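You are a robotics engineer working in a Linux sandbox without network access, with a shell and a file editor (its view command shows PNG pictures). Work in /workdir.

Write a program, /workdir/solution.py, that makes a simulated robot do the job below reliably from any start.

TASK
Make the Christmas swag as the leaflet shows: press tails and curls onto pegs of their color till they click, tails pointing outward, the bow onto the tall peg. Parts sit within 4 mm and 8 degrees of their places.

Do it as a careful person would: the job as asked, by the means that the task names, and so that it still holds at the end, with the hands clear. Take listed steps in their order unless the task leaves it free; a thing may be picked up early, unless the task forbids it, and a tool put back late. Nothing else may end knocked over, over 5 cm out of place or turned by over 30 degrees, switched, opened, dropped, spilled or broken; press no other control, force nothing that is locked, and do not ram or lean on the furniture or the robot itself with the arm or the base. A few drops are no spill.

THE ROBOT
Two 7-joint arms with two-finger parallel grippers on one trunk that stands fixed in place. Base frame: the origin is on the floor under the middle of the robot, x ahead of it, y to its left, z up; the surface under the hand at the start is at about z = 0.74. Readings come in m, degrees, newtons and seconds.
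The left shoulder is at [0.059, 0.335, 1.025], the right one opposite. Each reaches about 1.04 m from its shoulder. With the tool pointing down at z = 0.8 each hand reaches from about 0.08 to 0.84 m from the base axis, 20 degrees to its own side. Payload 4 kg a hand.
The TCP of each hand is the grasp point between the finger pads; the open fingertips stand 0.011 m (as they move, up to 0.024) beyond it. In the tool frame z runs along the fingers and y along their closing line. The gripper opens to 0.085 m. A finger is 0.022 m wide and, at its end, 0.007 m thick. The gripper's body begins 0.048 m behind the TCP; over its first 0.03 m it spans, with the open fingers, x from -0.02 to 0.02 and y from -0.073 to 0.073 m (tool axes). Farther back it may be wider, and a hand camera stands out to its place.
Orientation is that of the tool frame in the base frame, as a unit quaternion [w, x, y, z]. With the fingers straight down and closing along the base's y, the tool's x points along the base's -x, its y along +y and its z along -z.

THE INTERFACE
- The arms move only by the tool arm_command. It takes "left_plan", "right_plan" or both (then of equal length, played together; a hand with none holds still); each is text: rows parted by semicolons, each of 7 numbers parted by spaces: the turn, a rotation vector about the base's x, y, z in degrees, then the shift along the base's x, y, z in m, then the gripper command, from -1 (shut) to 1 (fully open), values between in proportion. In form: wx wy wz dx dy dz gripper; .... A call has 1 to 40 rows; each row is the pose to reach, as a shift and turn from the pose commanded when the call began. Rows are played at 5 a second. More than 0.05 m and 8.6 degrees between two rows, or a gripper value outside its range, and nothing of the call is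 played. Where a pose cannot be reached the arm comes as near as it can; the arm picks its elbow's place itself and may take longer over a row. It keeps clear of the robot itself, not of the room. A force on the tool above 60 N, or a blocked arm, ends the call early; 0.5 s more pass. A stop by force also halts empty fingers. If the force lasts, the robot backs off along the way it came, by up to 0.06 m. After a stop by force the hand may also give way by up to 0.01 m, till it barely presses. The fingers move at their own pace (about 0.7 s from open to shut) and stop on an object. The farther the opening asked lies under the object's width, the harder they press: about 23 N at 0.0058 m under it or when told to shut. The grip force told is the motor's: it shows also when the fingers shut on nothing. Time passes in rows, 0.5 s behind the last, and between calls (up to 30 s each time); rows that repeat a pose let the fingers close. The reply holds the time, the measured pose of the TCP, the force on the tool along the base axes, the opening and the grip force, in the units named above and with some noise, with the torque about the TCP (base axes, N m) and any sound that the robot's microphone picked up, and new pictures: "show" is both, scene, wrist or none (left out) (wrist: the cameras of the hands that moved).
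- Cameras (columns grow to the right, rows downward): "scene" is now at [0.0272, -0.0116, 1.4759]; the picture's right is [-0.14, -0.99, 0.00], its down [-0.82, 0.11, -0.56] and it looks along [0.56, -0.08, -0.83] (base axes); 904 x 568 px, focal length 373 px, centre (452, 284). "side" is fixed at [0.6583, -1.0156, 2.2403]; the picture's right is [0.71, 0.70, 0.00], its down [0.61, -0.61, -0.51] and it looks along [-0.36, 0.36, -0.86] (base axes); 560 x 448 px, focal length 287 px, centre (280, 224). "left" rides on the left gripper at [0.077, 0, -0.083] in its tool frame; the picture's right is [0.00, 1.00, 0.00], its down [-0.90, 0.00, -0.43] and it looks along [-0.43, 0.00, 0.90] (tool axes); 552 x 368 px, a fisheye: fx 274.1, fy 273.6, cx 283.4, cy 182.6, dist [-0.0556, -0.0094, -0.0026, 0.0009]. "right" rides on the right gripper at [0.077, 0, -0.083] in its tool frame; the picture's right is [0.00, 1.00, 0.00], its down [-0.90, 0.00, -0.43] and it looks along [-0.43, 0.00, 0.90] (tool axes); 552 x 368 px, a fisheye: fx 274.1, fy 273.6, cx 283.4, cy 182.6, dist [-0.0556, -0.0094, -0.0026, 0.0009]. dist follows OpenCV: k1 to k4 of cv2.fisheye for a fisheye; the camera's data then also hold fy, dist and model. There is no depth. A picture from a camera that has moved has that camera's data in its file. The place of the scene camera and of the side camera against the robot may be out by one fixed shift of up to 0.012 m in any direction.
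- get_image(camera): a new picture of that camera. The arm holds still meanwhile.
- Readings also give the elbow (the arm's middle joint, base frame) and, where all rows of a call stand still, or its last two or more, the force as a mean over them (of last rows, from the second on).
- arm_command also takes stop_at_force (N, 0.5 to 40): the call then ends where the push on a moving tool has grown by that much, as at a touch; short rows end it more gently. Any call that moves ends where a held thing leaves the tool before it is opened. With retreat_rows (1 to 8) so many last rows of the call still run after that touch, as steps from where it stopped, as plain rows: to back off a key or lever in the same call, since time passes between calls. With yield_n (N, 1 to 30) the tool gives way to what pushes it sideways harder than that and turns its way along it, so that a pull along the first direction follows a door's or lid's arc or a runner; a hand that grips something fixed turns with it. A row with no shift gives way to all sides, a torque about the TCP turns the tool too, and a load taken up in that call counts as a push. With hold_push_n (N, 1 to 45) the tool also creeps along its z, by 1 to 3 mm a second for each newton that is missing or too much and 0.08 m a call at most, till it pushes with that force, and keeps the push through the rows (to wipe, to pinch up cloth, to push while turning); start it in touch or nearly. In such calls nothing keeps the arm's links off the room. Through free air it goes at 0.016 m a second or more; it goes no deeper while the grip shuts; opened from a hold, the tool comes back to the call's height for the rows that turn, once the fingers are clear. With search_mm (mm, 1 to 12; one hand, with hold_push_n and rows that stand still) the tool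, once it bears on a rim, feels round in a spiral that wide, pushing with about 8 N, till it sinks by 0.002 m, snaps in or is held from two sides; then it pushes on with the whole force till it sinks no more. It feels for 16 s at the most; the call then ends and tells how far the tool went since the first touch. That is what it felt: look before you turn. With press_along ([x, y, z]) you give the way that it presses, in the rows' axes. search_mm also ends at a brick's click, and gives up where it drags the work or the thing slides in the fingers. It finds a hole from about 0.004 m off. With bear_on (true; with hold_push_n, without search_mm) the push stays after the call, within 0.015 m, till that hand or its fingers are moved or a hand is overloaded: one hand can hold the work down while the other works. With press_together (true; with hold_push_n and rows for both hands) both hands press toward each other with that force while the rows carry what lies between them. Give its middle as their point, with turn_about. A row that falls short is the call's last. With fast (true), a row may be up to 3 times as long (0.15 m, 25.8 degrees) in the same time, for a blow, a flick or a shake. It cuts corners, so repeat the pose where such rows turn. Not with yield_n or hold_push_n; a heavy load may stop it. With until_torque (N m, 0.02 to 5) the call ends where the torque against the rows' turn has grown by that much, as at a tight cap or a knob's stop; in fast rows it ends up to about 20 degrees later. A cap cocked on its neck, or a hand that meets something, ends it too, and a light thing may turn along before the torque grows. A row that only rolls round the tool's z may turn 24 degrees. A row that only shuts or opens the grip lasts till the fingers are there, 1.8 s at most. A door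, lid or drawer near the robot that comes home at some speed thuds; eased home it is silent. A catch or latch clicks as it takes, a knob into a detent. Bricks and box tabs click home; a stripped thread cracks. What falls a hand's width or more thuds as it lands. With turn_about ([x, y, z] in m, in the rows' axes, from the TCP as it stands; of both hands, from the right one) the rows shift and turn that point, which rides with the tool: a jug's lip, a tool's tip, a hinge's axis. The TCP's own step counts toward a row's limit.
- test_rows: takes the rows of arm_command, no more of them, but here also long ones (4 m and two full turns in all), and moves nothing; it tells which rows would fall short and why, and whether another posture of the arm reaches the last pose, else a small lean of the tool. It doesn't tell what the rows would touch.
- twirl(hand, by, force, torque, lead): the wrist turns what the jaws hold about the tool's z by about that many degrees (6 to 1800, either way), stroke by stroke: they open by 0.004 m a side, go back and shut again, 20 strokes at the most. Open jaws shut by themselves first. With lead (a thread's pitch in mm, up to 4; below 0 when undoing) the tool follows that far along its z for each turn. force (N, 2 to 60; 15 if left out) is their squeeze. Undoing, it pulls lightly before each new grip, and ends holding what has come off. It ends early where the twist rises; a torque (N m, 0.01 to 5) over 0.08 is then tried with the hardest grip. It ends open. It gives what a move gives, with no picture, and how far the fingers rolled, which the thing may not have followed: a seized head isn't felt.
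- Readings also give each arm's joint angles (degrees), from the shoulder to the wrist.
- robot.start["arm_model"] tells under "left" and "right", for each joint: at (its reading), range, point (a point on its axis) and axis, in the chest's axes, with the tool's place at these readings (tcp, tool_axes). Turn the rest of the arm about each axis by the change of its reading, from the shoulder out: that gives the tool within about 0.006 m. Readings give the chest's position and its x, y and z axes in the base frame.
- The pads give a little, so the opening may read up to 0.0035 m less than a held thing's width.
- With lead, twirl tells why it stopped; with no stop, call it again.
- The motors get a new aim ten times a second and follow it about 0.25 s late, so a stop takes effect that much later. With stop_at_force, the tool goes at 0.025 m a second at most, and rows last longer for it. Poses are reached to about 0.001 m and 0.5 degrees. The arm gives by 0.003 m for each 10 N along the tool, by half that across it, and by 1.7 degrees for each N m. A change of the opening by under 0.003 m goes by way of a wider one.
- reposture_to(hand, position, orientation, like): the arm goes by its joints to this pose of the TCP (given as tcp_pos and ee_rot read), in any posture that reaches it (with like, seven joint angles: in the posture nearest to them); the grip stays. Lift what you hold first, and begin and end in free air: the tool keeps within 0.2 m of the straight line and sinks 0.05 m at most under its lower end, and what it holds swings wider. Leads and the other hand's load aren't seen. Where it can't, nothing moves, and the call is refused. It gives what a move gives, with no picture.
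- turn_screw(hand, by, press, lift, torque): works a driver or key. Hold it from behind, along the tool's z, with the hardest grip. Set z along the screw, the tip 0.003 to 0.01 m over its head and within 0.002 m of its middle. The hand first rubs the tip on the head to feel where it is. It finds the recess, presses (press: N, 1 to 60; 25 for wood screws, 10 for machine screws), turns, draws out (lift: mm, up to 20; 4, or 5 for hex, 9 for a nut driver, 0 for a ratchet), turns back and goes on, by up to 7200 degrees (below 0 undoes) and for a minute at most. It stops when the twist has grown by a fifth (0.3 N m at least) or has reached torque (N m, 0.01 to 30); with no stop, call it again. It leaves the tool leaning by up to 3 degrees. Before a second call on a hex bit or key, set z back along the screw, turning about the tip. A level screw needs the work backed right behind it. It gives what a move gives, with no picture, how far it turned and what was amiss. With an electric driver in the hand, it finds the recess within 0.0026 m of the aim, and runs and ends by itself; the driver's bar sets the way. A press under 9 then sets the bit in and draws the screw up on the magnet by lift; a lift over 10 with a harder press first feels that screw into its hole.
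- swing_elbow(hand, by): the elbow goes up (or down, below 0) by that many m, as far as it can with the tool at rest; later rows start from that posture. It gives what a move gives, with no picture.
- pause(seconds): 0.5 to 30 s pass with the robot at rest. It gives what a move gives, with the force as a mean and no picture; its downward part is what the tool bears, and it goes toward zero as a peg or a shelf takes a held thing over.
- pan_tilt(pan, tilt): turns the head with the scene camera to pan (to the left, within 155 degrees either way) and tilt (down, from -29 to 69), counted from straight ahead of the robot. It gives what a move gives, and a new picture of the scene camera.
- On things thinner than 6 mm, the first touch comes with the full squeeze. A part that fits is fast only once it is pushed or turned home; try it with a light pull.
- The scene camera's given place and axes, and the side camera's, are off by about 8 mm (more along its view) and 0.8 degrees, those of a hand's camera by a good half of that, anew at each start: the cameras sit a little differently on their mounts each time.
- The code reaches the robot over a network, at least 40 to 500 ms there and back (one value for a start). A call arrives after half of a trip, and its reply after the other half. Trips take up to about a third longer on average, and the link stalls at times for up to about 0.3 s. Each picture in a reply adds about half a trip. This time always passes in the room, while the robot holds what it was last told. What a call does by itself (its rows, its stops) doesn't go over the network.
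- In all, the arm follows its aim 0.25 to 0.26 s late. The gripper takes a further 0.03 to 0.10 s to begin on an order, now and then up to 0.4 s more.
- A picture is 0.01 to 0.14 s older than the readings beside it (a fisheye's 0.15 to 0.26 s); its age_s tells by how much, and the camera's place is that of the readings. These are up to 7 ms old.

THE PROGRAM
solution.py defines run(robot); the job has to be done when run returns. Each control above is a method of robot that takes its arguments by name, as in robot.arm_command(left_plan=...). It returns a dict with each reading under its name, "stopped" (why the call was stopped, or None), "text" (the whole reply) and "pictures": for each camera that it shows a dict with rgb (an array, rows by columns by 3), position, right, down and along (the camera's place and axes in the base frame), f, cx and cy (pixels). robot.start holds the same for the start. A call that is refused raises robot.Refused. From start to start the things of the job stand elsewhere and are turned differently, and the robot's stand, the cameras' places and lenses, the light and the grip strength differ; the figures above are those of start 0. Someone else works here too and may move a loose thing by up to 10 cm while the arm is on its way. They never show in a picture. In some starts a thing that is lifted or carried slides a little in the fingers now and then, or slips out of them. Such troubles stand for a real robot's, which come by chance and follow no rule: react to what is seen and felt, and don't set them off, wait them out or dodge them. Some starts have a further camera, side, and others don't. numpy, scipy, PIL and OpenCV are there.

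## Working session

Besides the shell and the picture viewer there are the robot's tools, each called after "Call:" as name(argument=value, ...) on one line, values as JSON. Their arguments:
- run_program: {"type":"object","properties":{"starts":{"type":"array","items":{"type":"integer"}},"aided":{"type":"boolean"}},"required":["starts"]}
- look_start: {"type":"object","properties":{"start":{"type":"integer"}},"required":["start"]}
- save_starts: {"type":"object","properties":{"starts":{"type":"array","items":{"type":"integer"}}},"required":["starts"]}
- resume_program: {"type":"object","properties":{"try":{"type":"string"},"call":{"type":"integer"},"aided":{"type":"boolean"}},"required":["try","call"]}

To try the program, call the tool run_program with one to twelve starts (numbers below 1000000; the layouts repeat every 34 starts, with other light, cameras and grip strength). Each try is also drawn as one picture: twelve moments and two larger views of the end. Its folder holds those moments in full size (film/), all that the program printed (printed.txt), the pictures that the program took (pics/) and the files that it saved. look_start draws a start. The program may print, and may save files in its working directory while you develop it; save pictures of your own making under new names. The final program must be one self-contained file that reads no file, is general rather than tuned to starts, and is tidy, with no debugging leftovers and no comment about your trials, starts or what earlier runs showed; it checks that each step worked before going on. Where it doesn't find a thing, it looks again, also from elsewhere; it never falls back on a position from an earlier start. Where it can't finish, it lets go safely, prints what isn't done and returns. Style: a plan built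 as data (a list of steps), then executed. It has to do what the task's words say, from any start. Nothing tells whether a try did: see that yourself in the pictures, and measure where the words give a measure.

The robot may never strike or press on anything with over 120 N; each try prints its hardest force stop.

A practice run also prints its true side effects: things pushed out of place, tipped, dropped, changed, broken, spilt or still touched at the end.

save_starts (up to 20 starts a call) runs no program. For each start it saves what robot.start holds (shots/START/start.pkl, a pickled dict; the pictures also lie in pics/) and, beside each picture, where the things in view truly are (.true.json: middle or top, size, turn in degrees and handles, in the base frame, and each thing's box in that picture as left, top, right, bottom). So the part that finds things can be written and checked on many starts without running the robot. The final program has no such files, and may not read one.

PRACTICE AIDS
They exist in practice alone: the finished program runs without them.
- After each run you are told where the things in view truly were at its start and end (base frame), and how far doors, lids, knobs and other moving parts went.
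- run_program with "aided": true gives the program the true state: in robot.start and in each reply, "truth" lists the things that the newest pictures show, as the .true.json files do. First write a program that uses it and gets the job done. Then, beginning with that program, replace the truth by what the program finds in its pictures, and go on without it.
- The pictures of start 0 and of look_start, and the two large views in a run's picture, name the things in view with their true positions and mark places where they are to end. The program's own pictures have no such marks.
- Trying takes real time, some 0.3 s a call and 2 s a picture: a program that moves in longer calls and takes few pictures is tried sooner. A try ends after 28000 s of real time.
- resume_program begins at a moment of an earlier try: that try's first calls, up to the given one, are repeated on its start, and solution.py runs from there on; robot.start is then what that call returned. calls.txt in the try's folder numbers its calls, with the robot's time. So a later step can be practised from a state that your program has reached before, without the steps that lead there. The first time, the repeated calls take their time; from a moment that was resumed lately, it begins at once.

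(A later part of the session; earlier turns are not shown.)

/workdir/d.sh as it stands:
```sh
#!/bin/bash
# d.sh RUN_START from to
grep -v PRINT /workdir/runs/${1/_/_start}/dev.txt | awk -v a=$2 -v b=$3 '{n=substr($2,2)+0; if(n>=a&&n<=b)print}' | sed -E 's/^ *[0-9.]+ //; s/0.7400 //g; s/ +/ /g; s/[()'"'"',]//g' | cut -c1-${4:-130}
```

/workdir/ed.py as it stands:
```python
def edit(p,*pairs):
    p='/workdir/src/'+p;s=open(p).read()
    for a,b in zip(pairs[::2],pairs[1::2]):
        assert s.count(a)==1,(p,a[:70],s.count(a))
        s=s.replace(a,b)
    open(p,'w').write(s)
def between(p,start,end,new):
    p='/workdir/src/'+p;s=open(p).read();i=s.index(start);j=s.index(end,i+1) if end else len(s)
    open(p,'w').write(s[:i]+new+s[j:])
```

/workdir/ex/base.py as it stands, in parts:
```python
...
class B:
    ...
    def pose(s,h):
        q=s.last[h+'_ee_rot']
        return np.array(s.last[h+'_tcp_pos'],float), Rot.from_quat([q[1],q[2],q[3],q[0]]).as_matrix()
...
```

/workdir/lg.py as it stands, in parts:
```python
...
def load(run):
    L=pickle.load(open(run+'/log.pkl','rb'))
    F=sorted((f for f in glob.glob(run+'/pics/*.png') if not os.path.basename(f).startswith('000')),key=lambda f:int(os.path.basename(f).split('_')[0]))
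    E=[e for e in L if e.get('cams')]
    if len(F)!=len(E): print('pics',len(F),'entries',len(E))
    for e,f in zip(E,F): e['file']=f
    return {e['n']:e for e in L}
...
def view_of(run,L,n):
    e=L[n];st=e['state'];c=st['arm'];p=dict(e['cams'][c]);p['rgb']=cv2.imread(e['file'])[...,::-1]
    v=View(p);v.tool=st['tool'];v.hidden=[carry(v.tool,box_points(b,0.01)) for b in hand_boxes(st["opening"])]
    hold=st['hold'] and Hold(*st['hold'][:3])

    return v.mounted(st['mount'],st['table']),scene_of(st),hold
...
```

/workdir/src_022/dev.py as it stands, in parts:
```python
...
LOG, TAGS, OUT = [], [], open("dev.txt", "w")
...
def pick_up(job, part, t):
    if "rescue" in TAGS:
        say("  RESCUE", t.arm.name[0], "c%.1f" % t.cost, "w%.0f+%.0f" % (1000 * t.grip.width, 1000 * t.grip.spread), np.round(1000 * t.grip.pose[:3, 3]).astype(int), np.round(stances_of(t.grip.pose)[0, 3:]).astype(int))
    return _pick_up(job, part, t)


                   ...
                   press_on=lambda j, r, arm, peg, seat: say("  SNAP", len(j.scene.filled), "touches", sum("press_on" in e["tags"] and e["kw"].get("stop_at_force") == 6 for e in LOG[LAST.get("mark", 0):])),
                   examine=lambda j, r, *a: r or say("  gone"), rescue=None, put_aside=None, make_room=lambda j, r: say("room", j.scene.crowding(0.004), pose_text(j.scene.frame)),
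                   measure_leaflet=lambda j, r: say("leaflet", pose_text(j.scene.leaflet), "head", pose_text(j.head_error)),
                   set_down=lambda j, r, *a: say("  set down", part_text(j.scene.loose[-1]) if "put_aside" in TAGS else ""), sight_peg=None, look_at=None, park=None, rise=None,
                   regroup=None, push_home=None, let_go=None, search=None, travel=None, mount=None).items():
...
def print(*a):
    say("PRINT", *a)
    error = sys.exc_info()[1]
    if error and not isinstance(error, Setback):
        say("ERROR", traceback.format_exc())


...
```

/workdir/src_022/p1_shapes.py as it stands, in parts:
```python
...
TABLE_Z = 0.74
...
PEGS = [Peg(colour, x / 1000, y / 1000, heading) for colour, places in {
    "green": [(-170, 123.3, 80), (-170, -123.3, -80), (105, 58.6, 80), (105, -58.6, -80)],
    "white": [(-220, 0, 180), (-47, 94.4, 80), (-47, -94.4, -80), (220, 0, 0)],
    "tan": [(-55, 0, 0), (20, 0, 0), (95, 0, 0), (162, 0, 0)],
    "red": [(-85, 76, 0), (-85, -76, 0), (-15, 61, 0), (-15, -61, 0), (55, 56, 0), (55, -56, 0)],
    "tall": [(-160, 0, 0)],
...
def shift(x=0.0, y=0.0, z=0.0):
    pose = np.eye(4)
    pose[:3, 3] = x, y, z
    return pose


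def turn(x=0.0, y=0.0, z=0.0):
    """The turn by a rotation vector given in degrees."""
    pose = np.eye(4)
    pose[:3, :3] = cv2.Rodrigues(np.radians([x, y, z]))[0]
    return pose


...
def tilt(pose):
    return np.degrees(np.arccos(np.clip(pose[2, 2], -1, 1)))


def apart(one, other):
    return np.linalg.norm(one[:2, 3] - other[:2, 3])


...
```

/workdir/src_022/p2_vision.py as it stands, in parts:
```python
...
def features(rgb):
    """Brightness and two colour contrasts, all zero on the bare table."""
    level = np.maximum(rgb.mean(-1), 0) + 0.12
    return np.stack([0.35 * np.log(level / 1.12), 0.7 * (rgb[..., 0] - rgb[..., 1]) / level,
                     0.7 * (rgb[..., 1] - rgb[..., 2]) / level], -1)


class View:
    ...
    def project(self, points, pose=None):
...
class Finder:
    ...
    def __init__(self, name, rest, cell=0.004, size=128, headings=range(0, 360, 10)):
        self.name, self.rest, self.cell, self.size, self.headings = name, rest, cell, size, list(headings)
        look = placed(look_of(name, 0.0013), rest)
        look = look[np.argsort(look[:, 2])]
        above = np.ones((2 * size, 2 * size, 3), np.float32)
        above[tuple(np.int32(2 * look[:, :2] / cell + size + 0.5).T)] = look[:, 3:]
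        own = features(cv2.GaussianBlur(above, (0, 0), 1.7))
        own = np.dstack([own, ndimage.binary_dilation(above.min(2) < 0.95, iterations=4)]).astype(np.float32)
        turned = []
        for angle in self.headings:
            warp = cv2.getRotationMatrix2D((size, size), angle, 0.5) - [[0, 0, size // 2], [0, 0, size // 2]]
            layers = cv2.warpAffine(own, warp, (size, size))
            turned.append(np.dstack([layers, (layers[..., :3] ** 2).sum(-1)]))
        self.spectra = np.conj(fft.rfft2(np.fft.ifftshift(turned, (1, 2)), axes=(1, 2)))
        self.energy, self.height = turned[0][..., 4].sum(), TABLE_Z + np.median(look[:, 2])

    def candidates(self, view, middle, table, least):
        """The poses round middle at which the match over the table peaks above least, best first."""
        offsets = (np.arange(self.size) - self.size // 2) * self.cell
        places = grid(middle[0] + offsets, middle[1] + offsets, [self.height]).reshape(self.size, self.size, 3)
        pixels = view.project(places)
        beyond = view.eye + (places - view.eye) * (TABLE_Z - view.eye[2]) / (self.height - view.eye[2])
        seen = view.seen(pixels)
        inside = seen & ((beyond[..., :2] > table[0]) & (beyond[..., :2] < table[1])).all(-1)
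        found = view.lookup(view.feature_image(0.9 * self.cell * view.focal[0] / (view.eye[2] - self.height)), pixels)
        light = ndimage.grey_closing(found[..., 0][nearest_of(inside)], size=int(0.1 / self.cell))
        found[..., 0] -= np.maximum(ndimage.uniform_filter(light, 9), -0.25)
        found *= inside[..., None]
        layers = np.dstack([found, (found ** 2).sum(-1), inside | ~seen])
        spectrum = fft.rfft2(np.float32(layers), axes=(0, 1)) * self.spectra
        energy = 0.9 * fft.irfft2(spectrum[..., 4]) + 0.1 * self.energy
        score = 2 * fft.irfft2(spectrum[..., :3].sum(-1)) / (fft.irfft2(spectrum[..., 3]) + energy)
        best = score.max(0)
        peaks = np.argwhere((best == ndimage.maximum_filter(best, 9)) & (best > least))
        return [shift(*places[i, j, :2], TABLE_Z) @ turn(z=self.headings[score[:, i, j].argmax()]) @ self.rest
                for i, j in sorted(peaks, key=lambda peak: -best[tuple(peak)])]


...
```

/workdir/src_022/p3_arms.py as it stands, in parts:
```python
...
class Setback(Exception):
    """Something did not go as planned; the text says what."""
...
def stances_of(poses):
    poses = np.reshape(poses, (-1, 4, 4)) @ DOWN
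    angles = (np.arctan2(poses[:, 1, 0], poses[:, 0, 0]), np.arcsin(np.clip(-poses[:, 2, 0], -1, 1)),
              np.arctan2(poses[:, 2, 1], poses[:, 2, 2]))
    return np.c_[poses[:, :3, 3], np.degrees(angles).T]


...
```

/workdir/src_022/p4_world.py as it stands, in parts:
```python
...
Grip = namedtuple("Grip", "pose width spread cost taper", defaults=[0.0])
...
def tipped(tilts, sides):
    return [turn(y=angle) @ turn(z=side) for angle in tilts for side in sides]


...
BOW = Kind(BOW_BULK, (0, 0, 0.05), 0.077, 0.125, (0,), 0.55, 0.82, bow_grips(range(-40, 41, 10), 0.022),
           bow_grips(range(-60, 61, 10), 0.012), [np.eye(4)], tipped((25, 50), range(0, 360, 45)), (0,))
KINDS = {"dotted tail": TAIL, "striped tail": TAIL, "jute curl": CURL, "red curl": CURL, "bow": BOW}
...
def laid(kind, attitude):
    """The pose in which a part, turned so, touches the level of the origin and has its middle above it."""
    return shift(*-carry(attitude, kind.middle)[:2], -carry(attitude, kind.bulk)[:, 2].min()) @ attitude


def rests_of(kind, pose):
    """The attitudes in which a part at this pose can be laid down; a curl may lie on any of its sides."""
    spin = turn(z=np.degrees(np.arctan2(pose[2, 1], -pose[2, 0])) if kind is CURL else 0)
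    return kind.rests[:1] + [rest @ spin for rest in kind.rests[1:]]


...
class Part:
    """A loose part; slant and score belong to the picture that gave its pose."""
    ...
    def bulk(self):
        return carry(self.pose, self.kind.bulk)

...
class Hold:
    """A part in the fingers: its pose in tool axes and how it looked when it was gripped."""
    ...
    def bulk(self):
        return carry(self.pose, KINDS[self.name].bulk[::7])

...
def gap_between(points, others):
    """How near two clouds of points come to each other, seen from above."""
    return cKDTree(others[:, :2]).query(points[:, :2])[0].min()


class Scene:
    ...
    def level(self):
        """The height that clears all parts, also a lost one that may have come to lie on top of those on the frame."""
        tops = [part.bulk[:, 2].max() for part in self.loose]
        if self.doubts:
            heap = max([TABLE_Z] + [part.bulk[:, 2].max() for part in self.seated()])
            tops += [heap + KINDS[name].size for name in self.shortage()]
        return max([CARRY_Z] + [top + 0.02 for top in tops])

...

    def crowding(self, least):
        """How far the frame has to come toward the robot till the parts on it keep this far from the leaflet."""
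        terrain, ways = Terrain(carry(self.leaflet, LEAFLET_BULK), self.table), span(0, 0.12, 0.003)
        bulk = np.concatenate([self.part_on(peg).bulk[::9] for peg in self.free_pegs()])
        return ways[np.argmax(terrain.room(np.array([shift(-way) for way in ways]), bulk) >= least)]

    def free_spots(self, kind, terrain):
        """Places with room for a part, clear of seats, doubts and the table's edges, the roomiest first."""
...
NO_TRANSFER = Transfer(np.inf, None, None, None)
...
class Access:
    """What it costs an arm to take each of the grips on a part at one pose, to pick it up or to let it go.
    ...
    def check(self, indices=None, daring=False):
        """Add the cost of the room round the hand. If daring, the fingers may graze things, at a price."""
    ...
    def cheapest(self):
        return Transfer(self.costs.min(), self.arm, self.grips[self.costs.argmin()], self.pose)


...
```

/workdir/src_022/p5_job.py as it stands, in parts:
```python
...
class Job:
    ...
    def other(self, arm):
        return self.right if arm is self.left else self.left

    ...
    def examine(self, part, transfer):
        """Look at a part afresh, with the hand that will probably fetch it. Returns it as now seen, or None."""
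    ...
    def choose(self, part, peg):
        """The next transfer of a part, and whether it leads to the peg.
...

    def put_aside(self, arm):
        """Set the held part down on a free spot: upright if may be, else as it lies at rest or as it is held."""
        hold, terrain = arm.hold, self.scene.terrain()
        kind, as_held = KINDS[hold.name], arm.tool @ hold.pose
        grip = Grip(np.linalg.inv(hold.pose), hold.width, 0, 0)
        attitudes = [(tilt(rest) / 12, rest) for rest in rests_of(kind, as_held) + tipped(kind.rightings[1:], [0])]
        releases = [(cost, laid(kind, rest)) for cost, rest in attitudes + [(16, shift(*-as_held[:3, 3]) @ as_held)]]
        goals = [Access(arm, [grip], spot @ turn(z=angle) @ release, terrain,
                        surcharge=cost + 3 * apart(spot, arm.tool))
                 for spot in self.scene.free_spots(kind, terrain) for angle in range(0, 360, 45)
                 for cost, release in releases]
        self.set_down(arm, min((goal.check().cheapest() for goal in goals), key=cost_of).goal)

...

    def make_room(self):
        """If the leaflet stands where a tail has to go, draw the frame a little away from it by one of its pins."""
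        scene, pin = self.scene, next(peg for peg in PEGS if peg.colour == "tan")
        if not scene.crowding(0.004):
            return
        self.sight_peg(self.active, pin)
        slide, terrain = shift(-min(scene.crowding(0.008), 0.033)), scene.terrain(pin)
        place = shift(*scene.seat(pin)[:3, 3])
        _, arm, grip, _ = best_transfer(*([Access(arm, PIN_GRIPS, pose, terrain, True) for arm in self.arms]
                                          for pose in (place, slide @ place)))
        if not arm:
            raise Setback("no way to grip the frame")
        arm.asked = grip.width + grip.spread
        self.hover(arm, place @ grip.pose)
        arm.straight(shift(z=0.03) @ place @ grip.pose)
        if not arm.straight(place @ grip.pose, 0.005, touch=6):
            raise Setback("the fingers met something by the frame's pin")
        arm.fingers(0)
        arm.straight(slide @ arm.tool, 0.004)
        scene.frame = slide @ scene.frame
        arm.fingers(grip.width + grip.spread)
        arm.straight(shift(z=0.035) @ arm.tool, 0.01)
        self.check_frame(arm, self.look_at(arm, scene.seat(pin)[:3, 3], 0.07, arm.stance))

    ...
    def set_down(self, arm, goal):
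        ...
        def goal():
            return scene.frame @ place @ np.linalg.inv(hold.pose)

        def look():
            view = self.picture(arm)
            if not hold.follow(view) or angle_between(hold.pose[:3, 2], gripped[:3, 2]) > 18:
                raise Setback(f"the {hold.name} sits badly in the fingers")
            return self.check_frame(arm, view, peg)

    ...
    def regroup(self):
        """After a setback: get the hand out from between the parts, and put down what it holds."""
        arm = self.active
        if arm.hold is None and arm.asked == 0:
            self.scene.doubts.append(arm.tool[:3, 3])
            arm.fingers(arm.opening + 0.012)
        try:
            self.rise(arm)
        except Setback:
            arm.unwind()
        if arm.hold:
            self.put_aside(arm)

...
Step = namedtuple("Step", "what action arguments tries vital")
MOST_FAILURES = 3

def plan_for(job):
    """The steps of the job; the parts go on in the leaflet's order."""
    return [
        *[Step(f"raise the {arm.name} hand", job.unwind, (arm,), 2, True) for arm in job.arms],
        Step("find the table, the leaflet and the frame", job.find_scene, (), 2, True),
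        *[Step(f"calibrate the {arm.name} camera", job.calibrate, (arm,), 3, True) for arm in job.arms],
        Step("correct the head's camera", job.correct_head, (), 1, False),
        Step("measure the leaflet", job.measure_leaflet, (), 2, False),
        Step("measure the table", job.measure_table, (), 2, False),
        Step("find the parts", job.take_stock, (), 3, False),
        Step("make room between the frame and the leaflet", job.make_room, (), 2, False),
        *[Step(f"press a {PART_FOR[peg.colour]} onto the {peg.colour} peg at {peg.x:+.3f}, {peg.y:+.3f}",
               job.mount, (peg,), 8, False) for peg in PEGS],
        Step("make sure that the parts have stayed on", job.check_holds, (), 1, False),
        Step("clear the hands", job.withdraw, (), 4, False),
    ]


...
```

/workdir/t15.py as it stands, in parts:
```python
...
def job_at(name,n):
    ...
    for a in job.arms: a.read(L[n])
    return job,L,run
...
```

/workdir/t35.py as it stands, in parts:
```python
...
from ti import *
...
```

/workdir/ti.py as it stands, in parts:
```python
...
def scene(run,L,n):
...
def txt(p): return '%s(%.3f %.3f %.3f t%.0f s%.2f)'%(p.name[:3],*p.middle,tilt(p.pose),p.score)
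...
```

View /workdir/runs/022_start11/film.png

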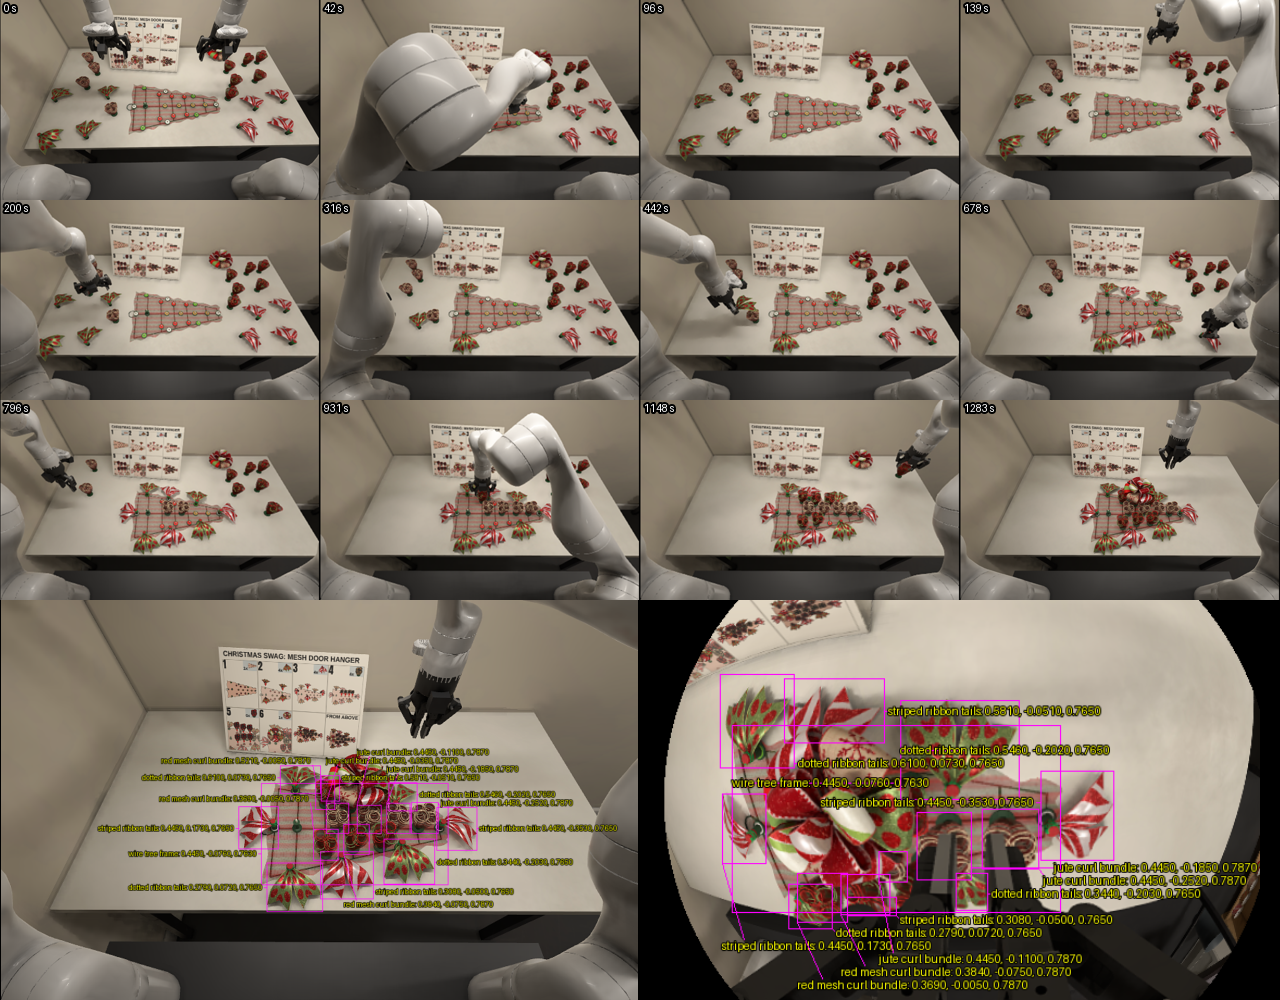

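```bash
cd /workdir && python3 - <<'E'
from ed import *
between('p2_vision.py','''        own = features(cv2.GaussianBlur(above, (0, 0), 1.7))''','''    def candidates(self''','''        own = features(cv2.GaussianBlur(above, (0, 0), 1.7))
        self.own = np.dstack([own, ndimage.binary_dilation(above.min(2) < 0.95, iterations=4)]).astype(np.float32)
        self.energy, self.height = self.turned(0)[..., 4].sum(), TABLE_Z + np.median(look[:, 2])

    def turned(self, angle):
        """The look from above, in layers: its three features, the area that it covers and its energy."""
        middle = self.size // 2
        warp = cv2.getRotationMatrix2D((self.size, self.size), angle, 0.5) - [[0, 0, middle], [0, 0, middle]]
        layers = cv2.warpAffine(self.own, warp, (self.size, self.size))
        return np.fft.ifftshift(np.dstack([layers, (layers[..., :3] ** 2).sum(-1)]), (0, 1))

''')
edit('p2_vision.py','''        spectrum = fft.rfft2(np.float32(layers), axes=(0, 1)) * self.spectra
''','''        looks = np.array([self.turned(angle) for angle in self.headings])
        spectrum = fft.rfft2(np.float32(layers), axes=(0, 1)) * np.conj(fft.rfft2(looks, axes=(1, 2)))
''')
E
python3 t37.py; ./d.sh 022_9 218 345
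```

```text
import (101, 101)
scene (120, 120)
views (157, 159)
terrain (177, 183)
observe (179, 230) 0.2790961265563965 []
bow(0.521 -0.089 0.876 t2 s0.82) (192, 319) 3.3967814445495605
#223 held w0.0160 0.0012 0.0000 0.0012 y-1.8 t0
#224 SETBACK the striped tail slipped out of the fingers
#237 identify [str] [ 0.607 -0.281] str0.6473 -0.3282 0.7790 y168.5 t169 s0.84 lv0.90
#237 stock 14 short {}
#241 choose r str0.3127 -0.5783 y-89.9 t0 s0.89 c1.4 tw [227. 220.] ln -0.0 -0.0 
#248 held w0.0160 0.0015 0.0000 -0.0014 y-0.5 t1
#252 frame True 0.5356 0.0126 y-83.5 t0 0.0015 0.0000 -0.0014 y-0.5 t1
#254 frame True 0.5351 0.0121 y-83.6 t0 0.0015 0.0000 -0.0014 y-0.5 t1
#260 SNAP 6 touches 1
#260 STEP press a striped tail onto the white peg at -0.047 -0.094
#263 choose r str0.2293 -0.3425 y-42.7 t0 s0.90 c6.9 tw [206. 35.] ln -20.0 -20.0 
#271 held w0.0156 0.0015 0.0000 -0.0014 y0.1 t0
#276 frame None 0.5351 0.0121 y-83.6 t0 0.0015 0.0000 -0.0014 y0.1 t0
#278 frame True 0.5339 0.0121 y-83.5 t0 0.0015 0.0000 -0.0014 y0.1 t0
#281 frame None 0.5339 0.0121 y-83.5 t0 0.0015 0.0000 -0.0014 y0.1 t0
#285 frame None 0.5339 0.0121 y-83.5 t0 0.0015 0.0000 -0.0014 y0.1 t0
#289 frame None 0.5339 0.0121 y-83.5 t0 0.0015 0.0000 -0.0014 y0.1 t0
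#293 frame None 0.5339 0.0121 y-83.5 t0 0.0015 0.0000 -0.0014 y0.1 t0
#297 frame None 0.5339 0.0121 y-83.5 t0 0.0021 0.0000 -0.0011 y-0.7 t0
#303 SNAP 7 touches 5
#303 STEP press a striped tail onto the white peg at +0.220 +0.000
#317 identify [str] [ 0.61 -0.32] str0.6475 -0.3284 0.7790 y168.5 t169 s0.84 lv0.90
#317 choose NONE str0.6475 -0.3284 0.7790 y168.5 t169 s0.84
#317 SETBACK no way to fetch the striped tail
#330 identify [str] [ 0.61 -0.321] str0.6474 -0.3285 0.7790 y168.4 t169 s0.85 lv0.90
#330 choose NONE str0.6474 -0.3285 0.7790 y168.4 t169 s0.85
#330 SETBACK no way to fetch the striped tail
#343 identify [str] [ 0.61 -0.321] str0.6475 -0.3284 0.7790 y168.5 t169 s0.85 lv0.90
#343 choose NONE str0.6475 -0.3284 0.7790 y168.5 t169 s0.85
#343 SETBACK no way to fetch the striped tail
```

```bash
cd /workdir && cat pv.py; cat s.py; ./d.sh 022_29 500 800 | grep -v "frame \(True\|None\)" | cut -c1-110 | head -70
```

```text
# pv.py RUN:n[,n..] ... -> montage of the pictures at or after those calls
from lg import *
ims=[];lab=[]
for a in sys.argv[1:]:
    run,ns=a.split(':');run='runs/'+run.replace('_','_start');L=load(run)
    for n in ns.split(','):
        n=int(n)
        step=1 if n>0 else -1;n=abs(n)
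        while 'state' not in L[n]: n+=step
        v,sc,h=view_of(run,L,n);im=drawn(v,sc)
        for p in sc.loose+([Part(h.name,v.tool@h.pose)] if h else []):
            a_,b_,c_=np.int32(v.project(carry(p.pose,[(0,0,0),(0,0,0.03),(0.03,0,0.03)])));cv2.polylines(im,[np.array([a_,b_,c_])],False,(255,0,0),1)
        ims.append(im);lab.append(f"{run[-2:]} {n} {L[n]['tags'][1:3]}")
mont(ims,3,0.85,labels=lab)
# compact story of a dev run: s.py 015_0 [from to]
import sys,re
name=sys.argv[1];a,b=(map(int,sys.argv[2:4]) if len(sys.argv)>3 else (0,99999))
out=[];keys=[]
for l in open('/workdir/runs/%s/dev.txt'%name.replace('_','_start')):
    m=re.match(r'\s*[\d.]+ #(\d+)\s+(.*)',l)
    if not m or not a<=int(m[1])<=b: continue
    t=m[2]
    if re.match(r'PRINT|frame (True|None)|held|STEP|set down|stock \d+ short \{\}|calib|table|scene|leaflet|room|LAYOUT|SETBACK.*slipped',t) or int(m[1])<8: continue
    t=re.sub(r'(-?\d\.\d{4})',lambda m:'%d'%round(float(m[1])*1000),t);t=re.sub(r' y(-?\d+)\.\d',r' y\1',t)
    t=re.sub(r"[\[\]'()]| 740| t0\b|arm_command stopped in row \d+|; the commanded.*one|tw \[.*?\]|\.0\b| s0",' ',t)
    t=re.sub(r'identify .*?\d\s+(?=[a-z]{3} ?\d|$)','id ',t);t=re.sub(r'\s+',' ',t).replace('choose ','').replace('SETBACK','SB').replace('touches ','x').replace('the ','')
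    key=re.sub(r'[-\d. ]','',t)
    if 'None thud' in t: continue
    keys.append(key)
    if 'SNAP' not in t and keys[-12:].count(key)>2 and not re.match('[lr] ',t.strip()): out[-1]+='~';continue
    if 'SNAP' in t and re.match(r'#\d+ [lr] ',out[-1]) and 'STAGE' not in out[-1]: out.pop()
    out.append('#%s %s'%(m[1],t.strip()[:100]))
print(' | '.join(out))
#502 held w0.0519 0.0001 0.0000 0.0001 y-0.3 t1
#506 DROPPED jute curl [ 0.568 -0.138 0.923] 0.0001
#506 SETBACK the jute curl slipped out of the fingers
#513 stock 9 short {}
#523 identify [jut] [ 0.678 -0.096] jut0.6806 -0.0522 0.7906 y-13.9 t112 s0.91 lv0.85
#523 choose NONE jut0.6806 -0.0522 0.7906 y-13.9 t112 s0.91
#523 RESCUE r c5.9 w78+7 [ 4 15 39] [165 0 90]
#527 SETBACK the fingers met something by the jute curl
#541 identify [jut] [0.745 0.567] jut0.7754 0.6032 y41.8 t0 s0.34 lv0.85
#541 gone
#543 stock 8 short {}
#554 identify [jut] [ 0.681 -0.097] jut0.6831 -0.0513 0.7862 y-18.1 t109 s0.88 lv0.93
#554 choose NONE jut0.6831 -0.0513 0.7862 y-18.1 t109 s0.88
#554 RESCUE r c5.7 w78+7 [ 8 14 39] [150 0 90]
#561 SETBACK the fingers met something by the jute curl
#573 identify [jut] [ 0.68 -0.099] jut0.6858 -0.0512 0.7900 y9.1 t109 s0.87 lv0.93
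#573 RESCUE l c6.2 w78+7 [-14 8 39] [-120 0 90]
#580 SETBACK the fingers met something by the jute curl
#591 identify [jut] [ 0.68 -0.095] jut0.6801 -0.0519 0.7869 y-11.9 t111 s0.91 lv0.93
#591 RESCUE r c9.3 w78+7 [ 0 16 39] [180 0 90]
#598 SETBACK the fingers met something by the jute curl
#609 identify [jut] [ 0.681 -0.094] jut0.6802 -0.0523 0.7897 y-14.2 t109 s0.91 lv0.93
#609 RESCUE l c7.7 w52+8 [ 4 13 62] [-105 60 180]
#616 SETBACK the fingers met something by the jute curl
#628 identify [jut] [ 0.679 -0.096] jut0.6791 -0.0524 0.7872 y-11.4 t109 s0.91 lv0.93
#628 RESCUE l c6.8 w78+7 [ 0 16 39] [180 0 90]
#632 SETBACK the fingers met something by the jute curl
#643 identify [jut] [ 0.679 -0.101] jut0.6759 -0.0541 0.7881 y-9.5 t111 s0.92 lv0.93
#643 RESCUE r c9.9 w52+8 [ 8 13 22] [ 60 -75 180]
#654 weight 0.14
#654 held w0.0445 -0.0002 -0.0003 0.0015 y-0.1 t0
#660 set down jut0.6580 -0.2827 0.7623 y-0.1 t90 s0.00
#671 identify [jut] [ 0.66 -0.328] jut0.6625 -0.2834 0.7633 y-2.4 t87 s0.85 lv0.93
#671 choose r jut0.6625 -0.2834 0.7633 y-2.4 t87 s0.85 c11.5 tw [259. 298.] ln -27.0 60.0 STAGE 0.4120 -0.5900
#680 weight -0.08
#680 held w0.0504 0.0006 0.0011 -0.0020 y-0.3 t0
#687 set down 
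#699 identify [jut] [ 0.413 -0.589] jut0.4143 -0.5880 y-12.3 t0 s0.77 lv0.93
#699 choose r jut0.4134 -0.5889 y-10.5 t0 s0.77 c0.2 tw [230. 264.] ln -0.0 -0.0 
#706 held w0.0506 -0.0001 0.0005 -0.0001 y-0.1 t0
#708 !! arm_command None thud []
#709 DROPPED jute curl [ 0.486 -0.345 0.928] 0.0003
#709 SETBACK the jute curl slipped out of the fingers
#709 STEP press a red curl onto the red peg at -0.085 +0.076
#714 stock 8 short {}
#716 choose r red0.5841 -0.5530 y-88.8 t0 s0.82 c0.0 tw [156. 211.] ln -0.0 -0.0 
#723 held w0.0519 -0.0000 -0.0019 -0.0011 y0.1 t0
#738 SNAP 12 touches 2
#738 STEP press a red curl onto the red peg at -0.085 -0.076
#741 choose r red0.5583 -0.6833 y169.5 t0 s0.83 c0.0 tw [156. 220.] ln -0.0 -0.0 
#748 held w0.0520 0.0032 0.0000 -0.0008 y-0.2 t0
#764 SNAP 13 touches 2
#764 STEP press a red curl onto the red peg at -0.015 +0.061
#769 choose l red0.4367 0.3539 y-179.5 t0 s0.83 c2.1 tw [163. 205.] ln -0.0 -0.0 
#776 held w0.0505 -0.0005 0.0001 0.0000 y-0.1 t0
#787 SNAP 14 touches 1
#787 STEP press a red curl onto the red peg at -0.015 -0.061
#792 choose r red0.7587 -0.5256 y160.9 t0 s0.80 c3.2 tw [218. 251.] ln 15.0 15.0 
#799 held w0.0521 0.0008 -0.0005 -0.0009 y-0.1 t0
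```

```bash
cd /workdir && python3 pv.py 022_9:310,317 022_29:518,523 022_0:1300 022_15:640; python3 s.py 022_0 0 1100 | cut -c1-3800; echo; python3 s.py 022_15 600 1400 | cut -c1-2500
```

```text
#108 SNAP 1 x1 | #131 SNAP 2 x1 | #135 l dot 517 373 y-173 .92 c11.7 ln 10 10 STAGE 348 284 y45 | #157 r dot 348 285 y45 .93 c0.1 ln -0 -0 | #167 DROPPED dotted tail 0.472 0.012 0.888 0 | #185 id dot 444 91 746 y35 t3 .89 lv0.90 | #185 l dot 444 91 746 y35 t3 .89 c5.3 ln -2 -0 STAGE 733 398 y0 | #195 weight -0.01 | #222 SNAP 3 x1 | #226 l dot 334 552 y-93 .88 c8 ln 20 20 | #237 DROPPED dotted tail 0.406 0.143 0.89 0 | #245 NONE dot 401 251 y-130 .92 | #245 RESCUE l c7.4 w16+68 16 0 33 -180 0 0 | #284 SNAP 4 x1 | #290 r str 455 -646 y-8 .94 c0.3 ln -0 -0 | #293 SB striped tail has been moved | #296 gone | #327 SNAP 5 x3 | #352 SNAP 6 x1 | #355 r str 519 -435 y-171 .95 c4.8 ln -0 -0 | #365 DROPPED striped tail 0.519 -0.395 0.887 0 | #389 SNAP 7 x1 | #392 r red 598 -378 y72 .85 c8.1 ln 30 30 STAGE 424 392 y45 | #412 r str 284 -420 y-3 .95 c2.4 ln -10 -10 | #423 DROPPED striped tail 0.316 -0.401 0.889 0 | #454 SNAP 8 x1 | #477 SNAP 9 x1 | #498 SNAP 10 x1 | #519 SNAP 11 x1 | #522 l jut 640 519 y173 .85 c1.7 ln 15 15 | #530 !! left hand : held thing left tool thud | #545 id jut 608 382 768 y-27 t93 .89 lv0.93 | #545 l jut 608 382 768 y-27 t93 .89 c14.1 ln -33 60 STAGE 764 462 y135 | #555 weight 0.14 | #556 !! left hand : held thing left tool thud | #571 id jut 595 316 816 y-154 t179 .84 lv0.93~ | #583 NONE jut 595 316 816 y-155 t179 .85 | #583 RESCUE l c1.8 w52+8 0 0 18 45 0 180 | #591 weight 0.04~ | #608 NONE jut 597 357 816 y-155 t180 .84 | #608 RESCUE l c1.8 w52+8 0 0 18 15 0 180~~~~~~~~~~~~~~~~~ | #723 SB jute curl met something above table~~~~~~~~~~~~~~~~~~~~~~~~~~~~~~~~~~~~~~~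 | #969 swing_elbow left 1 , 43.5, -17.5, 63.7, 24.2, 68.2, -62.6 6.9, 42.3, -4.9, 64.2, 14.7, 66.3, -57 | #969 !! swing_elbow None None left hand out of reach, approached as far as arm can: row 1~ | #983 SB no part comes to a place from which it can be mounted~~~~~~~~~~~~~~~~~~~
Traceback (most recent call last):
  File "/workdir/s.py", line 17, in <module>
    if 'SNAP' in t and re.match(r'#\d+ [lr] ',out[-1]) and 'STAGE' not in out[-1]: out.pop()
                                              ~~~^^^^
IndexError: list index out of range
```

View /workdir/v/a.png

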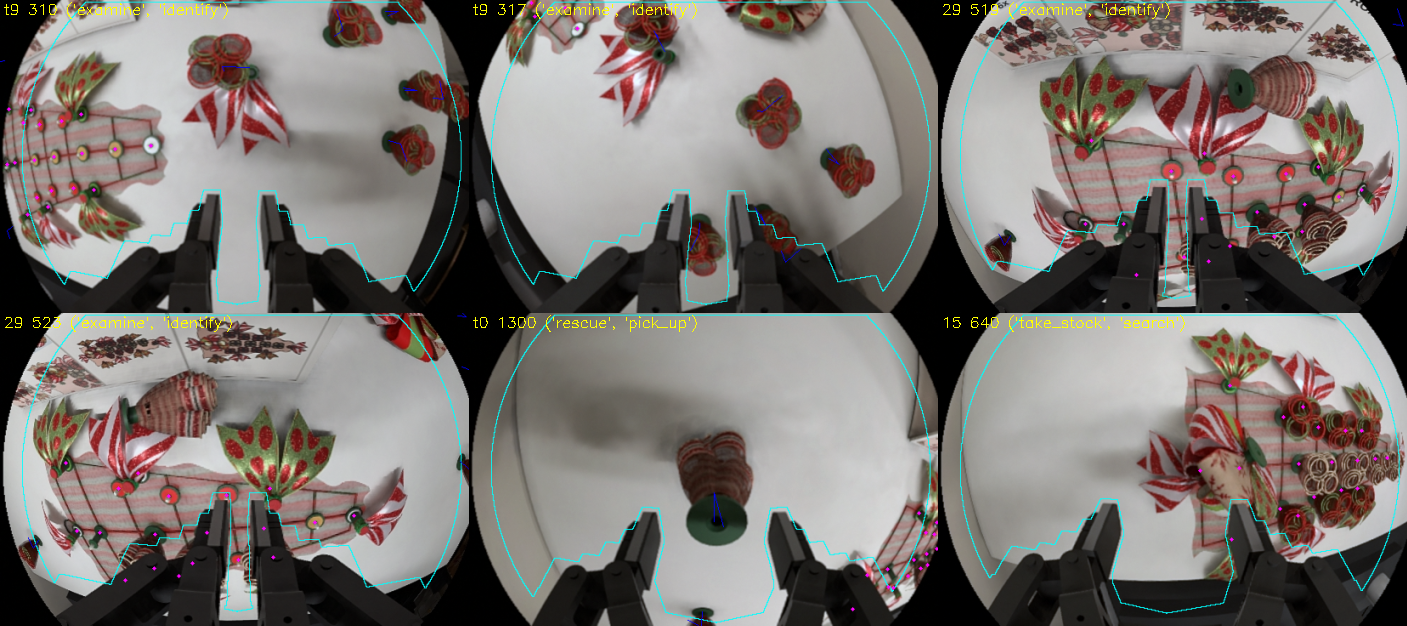

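```bash
cd /workdir && python3 - <<'E'
from ed import *
between('p5_job.py','''    def put_aside(self, arm):''','''    def make_room(self):''','''    def place_aside(self, arm):
        """Where and how to set down the held part: upright if may be, else at rest, else as near upright as it gets."""
        hold, terrain = arm.hold, self.scene.terrain()
        kind, grip = KINDS[hold.name], Grip(np.linalg.inv(hold.pose), hold.width, 0, 0)
        rests = rests_of(kind, arm.tool @ hold.pose) + tipped(kind.rightings[1:], [0])
        swung = [arm.tool @ turn(y=angle) @ hold.pose for angle in range(-60, 61, 20)]
        attitudes = ([(tilt(rest) / 12, rest) for rest in rests]
                     + [(12 + tilt(pose) / 6, shift(*-pose[:3, 3]) @ pose) for pose in swung])
        releases = [(cost, laid(kind, attitude)) for cost, attitude in attitudes]
        goals = [Access(arm, [grip], spot @ turn(z=angle) @ release, terrain,
                        surcharge=cost + 3 * apart(spot, arm.tool))
                 for spot in self.scene.free_spots(kind, terrain) for angle in range(0, 360, 45)
                 for cost, release in releases]
        return min((goal.check().cheapest() for goal in goals), key=cost_of).goal

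    def any_grip(self, part, *gone):
        """The best of all grips on a part that the fingers may find room for, were the other parts named gone."""
        terrain = self.scene.terrain(part, *gone)
        return min((Access(arm, part.kind.grips + part.kind.rescues, part.pose, terrain, picking=True)
                    .check(daring=True).cheapest() for arm in self.arms), key=cost_of)

    def rescue(self, part):
        """Lift a part out of a tight place and put it aside; if loose parts hem it in, the nearest of them instead."""
        transfer, near = self.any_grip(part), self.scene.neighbours(part)
        if near and max(self.any_grip(part, *near).cost, self.any_grip(near[0]).cost) + 6 < transfer.cost:
            self.scene.doubts.append(part.pose[:3, 3])
            part = self.examine(near[0], NO_TRANSFER)
            if not part:
                return
            transfer = self.any_grip(part)
        if transfer.cost > 80:
            raise Setback(f"no way to fetch the {part.name}")
        self.pick_up(part, transfer)
        self.set_down(transfer.arm, self.place_aside(transfer.arm))

''')
edit('p5_job.py','''            self.put_aside(arm)''','''            self.set_down(arm, self.place_aside(arm))''',
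'job.mount, (peg,), 8, False)','job.mount, (peg,), 14, False)','MOST_FAILURES = 3','MOST_FAILURES = 2')
edit('p4_world.py','''        if self.doubts:
''','''        if self.doubts or self.filled:
''','''    def crowding(self, least):''','''    def neighbours(self, part):
        """The other loose parts that may be in the way of a hand at this one's foot, the nearest first."""
        gaps = {other: gap_between(other.bulk[::9], part.pose[None, :3, 3]) for other in self.loose}
        return sorted((other for other in gaps if other is not part and gaps[other] < 0.12), key=gaps.get)

    def crowding(self, least):''',
'''tipped((25, 50), range(0, 360, 45))''','''tipped((25, 50, 75, 100, 130), range(0, 360, 45))''')
edit('dev.py','rescue=None, put_aside=None,','rescue=None,',''' if "put_aside" in TAGS else "")''',''')''')
E
sed -i 's/if .SNAP. in t and re.match/if "SNAP" in t and out and re.match/' s.py; cat ti.py | head -30; cat > t38.py <<'E'
from t15 import *
def show(t,p): return t.arm.name,'c%.1f'%t.cost,t.grip.width,np.round(stances_of(t.grip.pose)[0,3:]),np.round(stances_of(p.pose@t.grip.pose)[0,3:])
def aside(job,p,t):
    arm=t.arm;arm.tool=p.pose@t.grip.pose;arm.hold=Hold(p.name,np.linalg.inv(t.grip.pose),t.grip.width);job.scene.loose.remove(p)
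    t0=time.time();g=job.place_aside(arm);print('  aside',np.round(g[:3,3],3),'tilt',tilt(g).round(),'hand',np.round(stances_of(g@t.grip.pose)[0,2:],2),'%.1fs'%(time.time()-t0));arm.hold=None
job,L,run=job_at('022_9',263);sc=job.scene
p=[p for p in sc.loose if tilt(p.pose)>100][0];near=sc.neighbours(p);print(txt(p),[txt(n) for n in near])
print(show(job.any_grip(p),p),show(job.any_grip(p,*near),p),show(job.any_grip(near[0]),near[0]))
sc.doubts.append(p.pose[:3,3]);aside(job,near[0],job.any_grip(near[0]))
job,L,run=job_at('022_0',589);sc=job.scene
p0=[p for p in sc.loose if tilt(p.pose)>100][0];sc.loose.remove(p0)
for x,y in((0.595,0.316),(0.33,0.5),(0.85,0.5),(0.3,-0.6),(0.85,-0.7)):
    p=Part(p0.name,shift(x,y,0.818)@turn(z=40)@turn(y=179),0,0.85);sc.loose.append(p)
    t=job.any_grip(p);print(x,y,job.choose(p,PEGS[11])[0].cost,show(t,p));aside(job,p,t)
E
python3 t38.py; python3 s.py 022_15 600 830 | cut -c1-1500; python3 t35.py 022_15:630-760
```

```text
# offline test of observe / oddities / identify on logged pictures
from lg import *
def scene(run,L,n):
    st=L[n]['state'];sc=Scene(st['table'],st['leaflet'],st['frame'].copy()) if 'S' not in scene.__dict__ else copy.copy(scene.S)
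    scene.S=sc;sc.table,sc.leaflet=st['table'],st['leaflet'];sc.filled=tuple(Peg(*p) for p in st['filled']);sc.loose=[Part(*p) for p in st['loose']]
    cal=[k for k,e in L.items() if 'calibrate' in e['tags'] and 'state' in e][-5:];after=[k for k,e in L.items() if k>cal[-1] and 'state' in e][0]
    views=[view_of(run,L,k)[0].mounted(L[after]['state']['mount'],st['table']) for k in cal]
    sc.frame=L[after]['state']['frame'];sc.learn_frame(views);sc.frame=st['frame'].copy()
    return sc
def txt(p): return '%s(%.3f %.3f %.3f t%.0f s%.2f)'%(p.name[:3],*p.middle,tilt(p.pose),p.score)
def overlay(v,parts):
    im=drawn(v)
    for p in parts:
        px=np.int32(v.project(carry(p.pose,look_of(p.name,0.0013)[:,:3]))).clip(0,(551,367));m=np.zeros(im.shape[:2],np.uint8);m[px[:,1],px[:,0]]=1
        m=cv2.morphologyEx(m,cv2.MORPH_CLOSE,np.ones((3,3)));im[cv2.morphologyEx(m,cv2.MORPH_GRADIENT,np.ones((2,2)))>0]=(255,0,0)
    return im
if __name__=='__main__':
    ims=[];lab=[]
    for a in sys.argv[1:]:
        run,ns=a.split(':');run='runs/'+run.replace('_','_start');L=load(run);ns=[int(n) for n in ns.split(',')]
        sc=scene(run,L,ns[0]);views=[view_of(run,L,n)[0] for n in ns]
        for p in sc.loose: p.slant=90
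        f,q,sh=settle(sc.filled,sc.frame,views,(0.008,0.004,0.002))
        if sh>0.3: sc.frame=f
        def enter(seen,apart,sc=sc):
            if len(apart)>4: print('     best',txt(seen))
            Scene.enter(sc,seen,apart)
        t0=time.time();before=list(sc.loose);sc.observe(views[0]);t1=time.time()
        print(a,'%.1fs'%(t1-t0),'new',*[txt(p) for p in sc.loose if p not in before],'gone',*[txt(p) for p in before if p not in sc.loose],'short',dict(sc.shortage()))
        odd=sc.oddities(views[0],0.08);print('  odd',[np.round(o[:2],3).tolist() for o in odd])
str(0.610 -0.321 0.751 t169 s0.84) ['red(0.656 -0.298 0.785 t0 s0.84)', 'bow(0.818 -0.293 0.790 t0 s0.84)', 'red(0.719 -0.441 0.785 t0 s0.86)']
('right', 'c306.8', 0.016, array([-120.,  -45.,  180.]), array([-63.,  39.,  12.])) ('right', 'c1.2', 0.016, array([ -0.,  15., 180.]), array([169.,  -4.,  -0.])) ('right', 'c0.0', 0.052, array([-90.,  -0.,   0.]), array([180.,  -0.,   0.]))
  aside [ 0.68  -0.218  0.74 ] tilt 0.0 hand [  0.81 -90.    -0.     0.  ] 1.3s
0.595 0.316 inf ('left', 'c1.8', 0.052, array([ -0.,   0., 180.]), array([-140.,    1.,    0.]))
  aside [0.595 0.317 0.801] tilt 119.0 hand [  0.79 -95.    61.     0.  ] 1.2s
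0.33 0.5 inf ('left', 'c1.8', 0.052, array([ -0.,   0., 180.]), array([-140.,    1.,    0.]))
  aside [0.599 0.427 0.801] tilt 119.0 hand [  0.79 -95.    61.     0.  ] 1.1s
0.85 0.5 inf ('left', 'c3.3', 0.052, array([ 60., -30., 180.]), array([159.,  30.,  -1.]))
  aside [0.734 0.395 0.802] tilt 120.0 hand [  0.8  -64.51 -29.5   -0.99] 1.1s
0.3 -0.6 inf ('right', 'c2.1', 0.052, array([ 15.,   0., 180.]), array([-155.,    1.,   -0.]))
  aside [ 0.477 -0.461  0.801] tilt 119.0 hand [ 0.79 69.54 60.96 -0.53] 1.1s
0.85 -0.7 inf ('right', 'c3.9', 0.052, array([ 60., -30., 180.]), array([159.,  30.,  -1.]))
  aside [ 0.458 -0.63   0.802] tilt 120.0 hand [  0.8   70.49 -29.5   -0.99] 1.1s
#617 SNAP 18 x2 | #620 r bow 851 -181 y-89 .91 c3.4 ln 30 30 | #631 DROPPED bow 0.481 0.214 0.955 0 | #647 id bow 532 229 807 y-105 t49 .33 lv0.97 | #658 id bow 442 242 765 y47 t10 .28 lv0.97 | #659 swing_elbow left 25.6, 27.6, -21.7, 84.5, 24.4, 71.4, -99.3 36.8, 25.9, -4.2, 85 , 16.1, 69 , -92.3 | #659 !! swing_elbow None None left hand out of reach, approached as far as arm can: row 1 | #736 identify bow 0.937 0.322 None lv0.97~~ | #778 swing_elbow left 25.3, 30.2, -21.8, 80.5, 24.6, 72.5, -96.9 33.9, 28.5, -7.7, 81.2, 17.4, 70.2, -91. | #778 !! swing_elbow None None left hand out of reach, approached as far as arm can: row 1~~~~~~~~~~ | #821 stock 0 short { bow : 1} | #821 SB no bow is to be found~~
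022_15 647 old t49 s0.33 new bow(0.520 0.264 0.855 t69 s0.34)  3s
022_15 658 old t10 s0.28 new bow(0.448 0.200 0.826 t131 s0.31)  5s
022_15 736 old new None  1s
022_15 754 old t45 s0.31 new bow(0.508 0.248 0.818 t134 s0.40)  3s
```

```bash
cd /workdir && cat > t39.py <<'E'
from ti import *
run='runs/022_start15';L=load(run)
ks=[k for k in L if k<=647 and 'state' in L[k]][-4:];ims=[]
for k in ks:
    v=view_of(run,L,k)[0];c=np.int32(v.project(np.array([0.49,0.26,0.81])));im=np.clip(v.rgb*210,0,255).astype(np.uint8)[...,::-1]
    im=cv2.copyMakeBorder(im,100,100,100,100,0)[c[1]+10:c[1]+190,c[0]+10:c[0]+190];ims.append(cv2.resize(im,None,fx=2,fy=2,interpolation=cv2.INTER_CUBIC));print(k,v.eye)
cv2.imwrite('v/a.png',np.hstack(ims))
E
python3 t39.py
```

```text
640 [0.5738 0.2996 1.0821]
642 [0.6347 0.4141 1.0694]
645 [0.4582 0.299  1.0846]
647 [0.6372 0.1776 1.0831]
```

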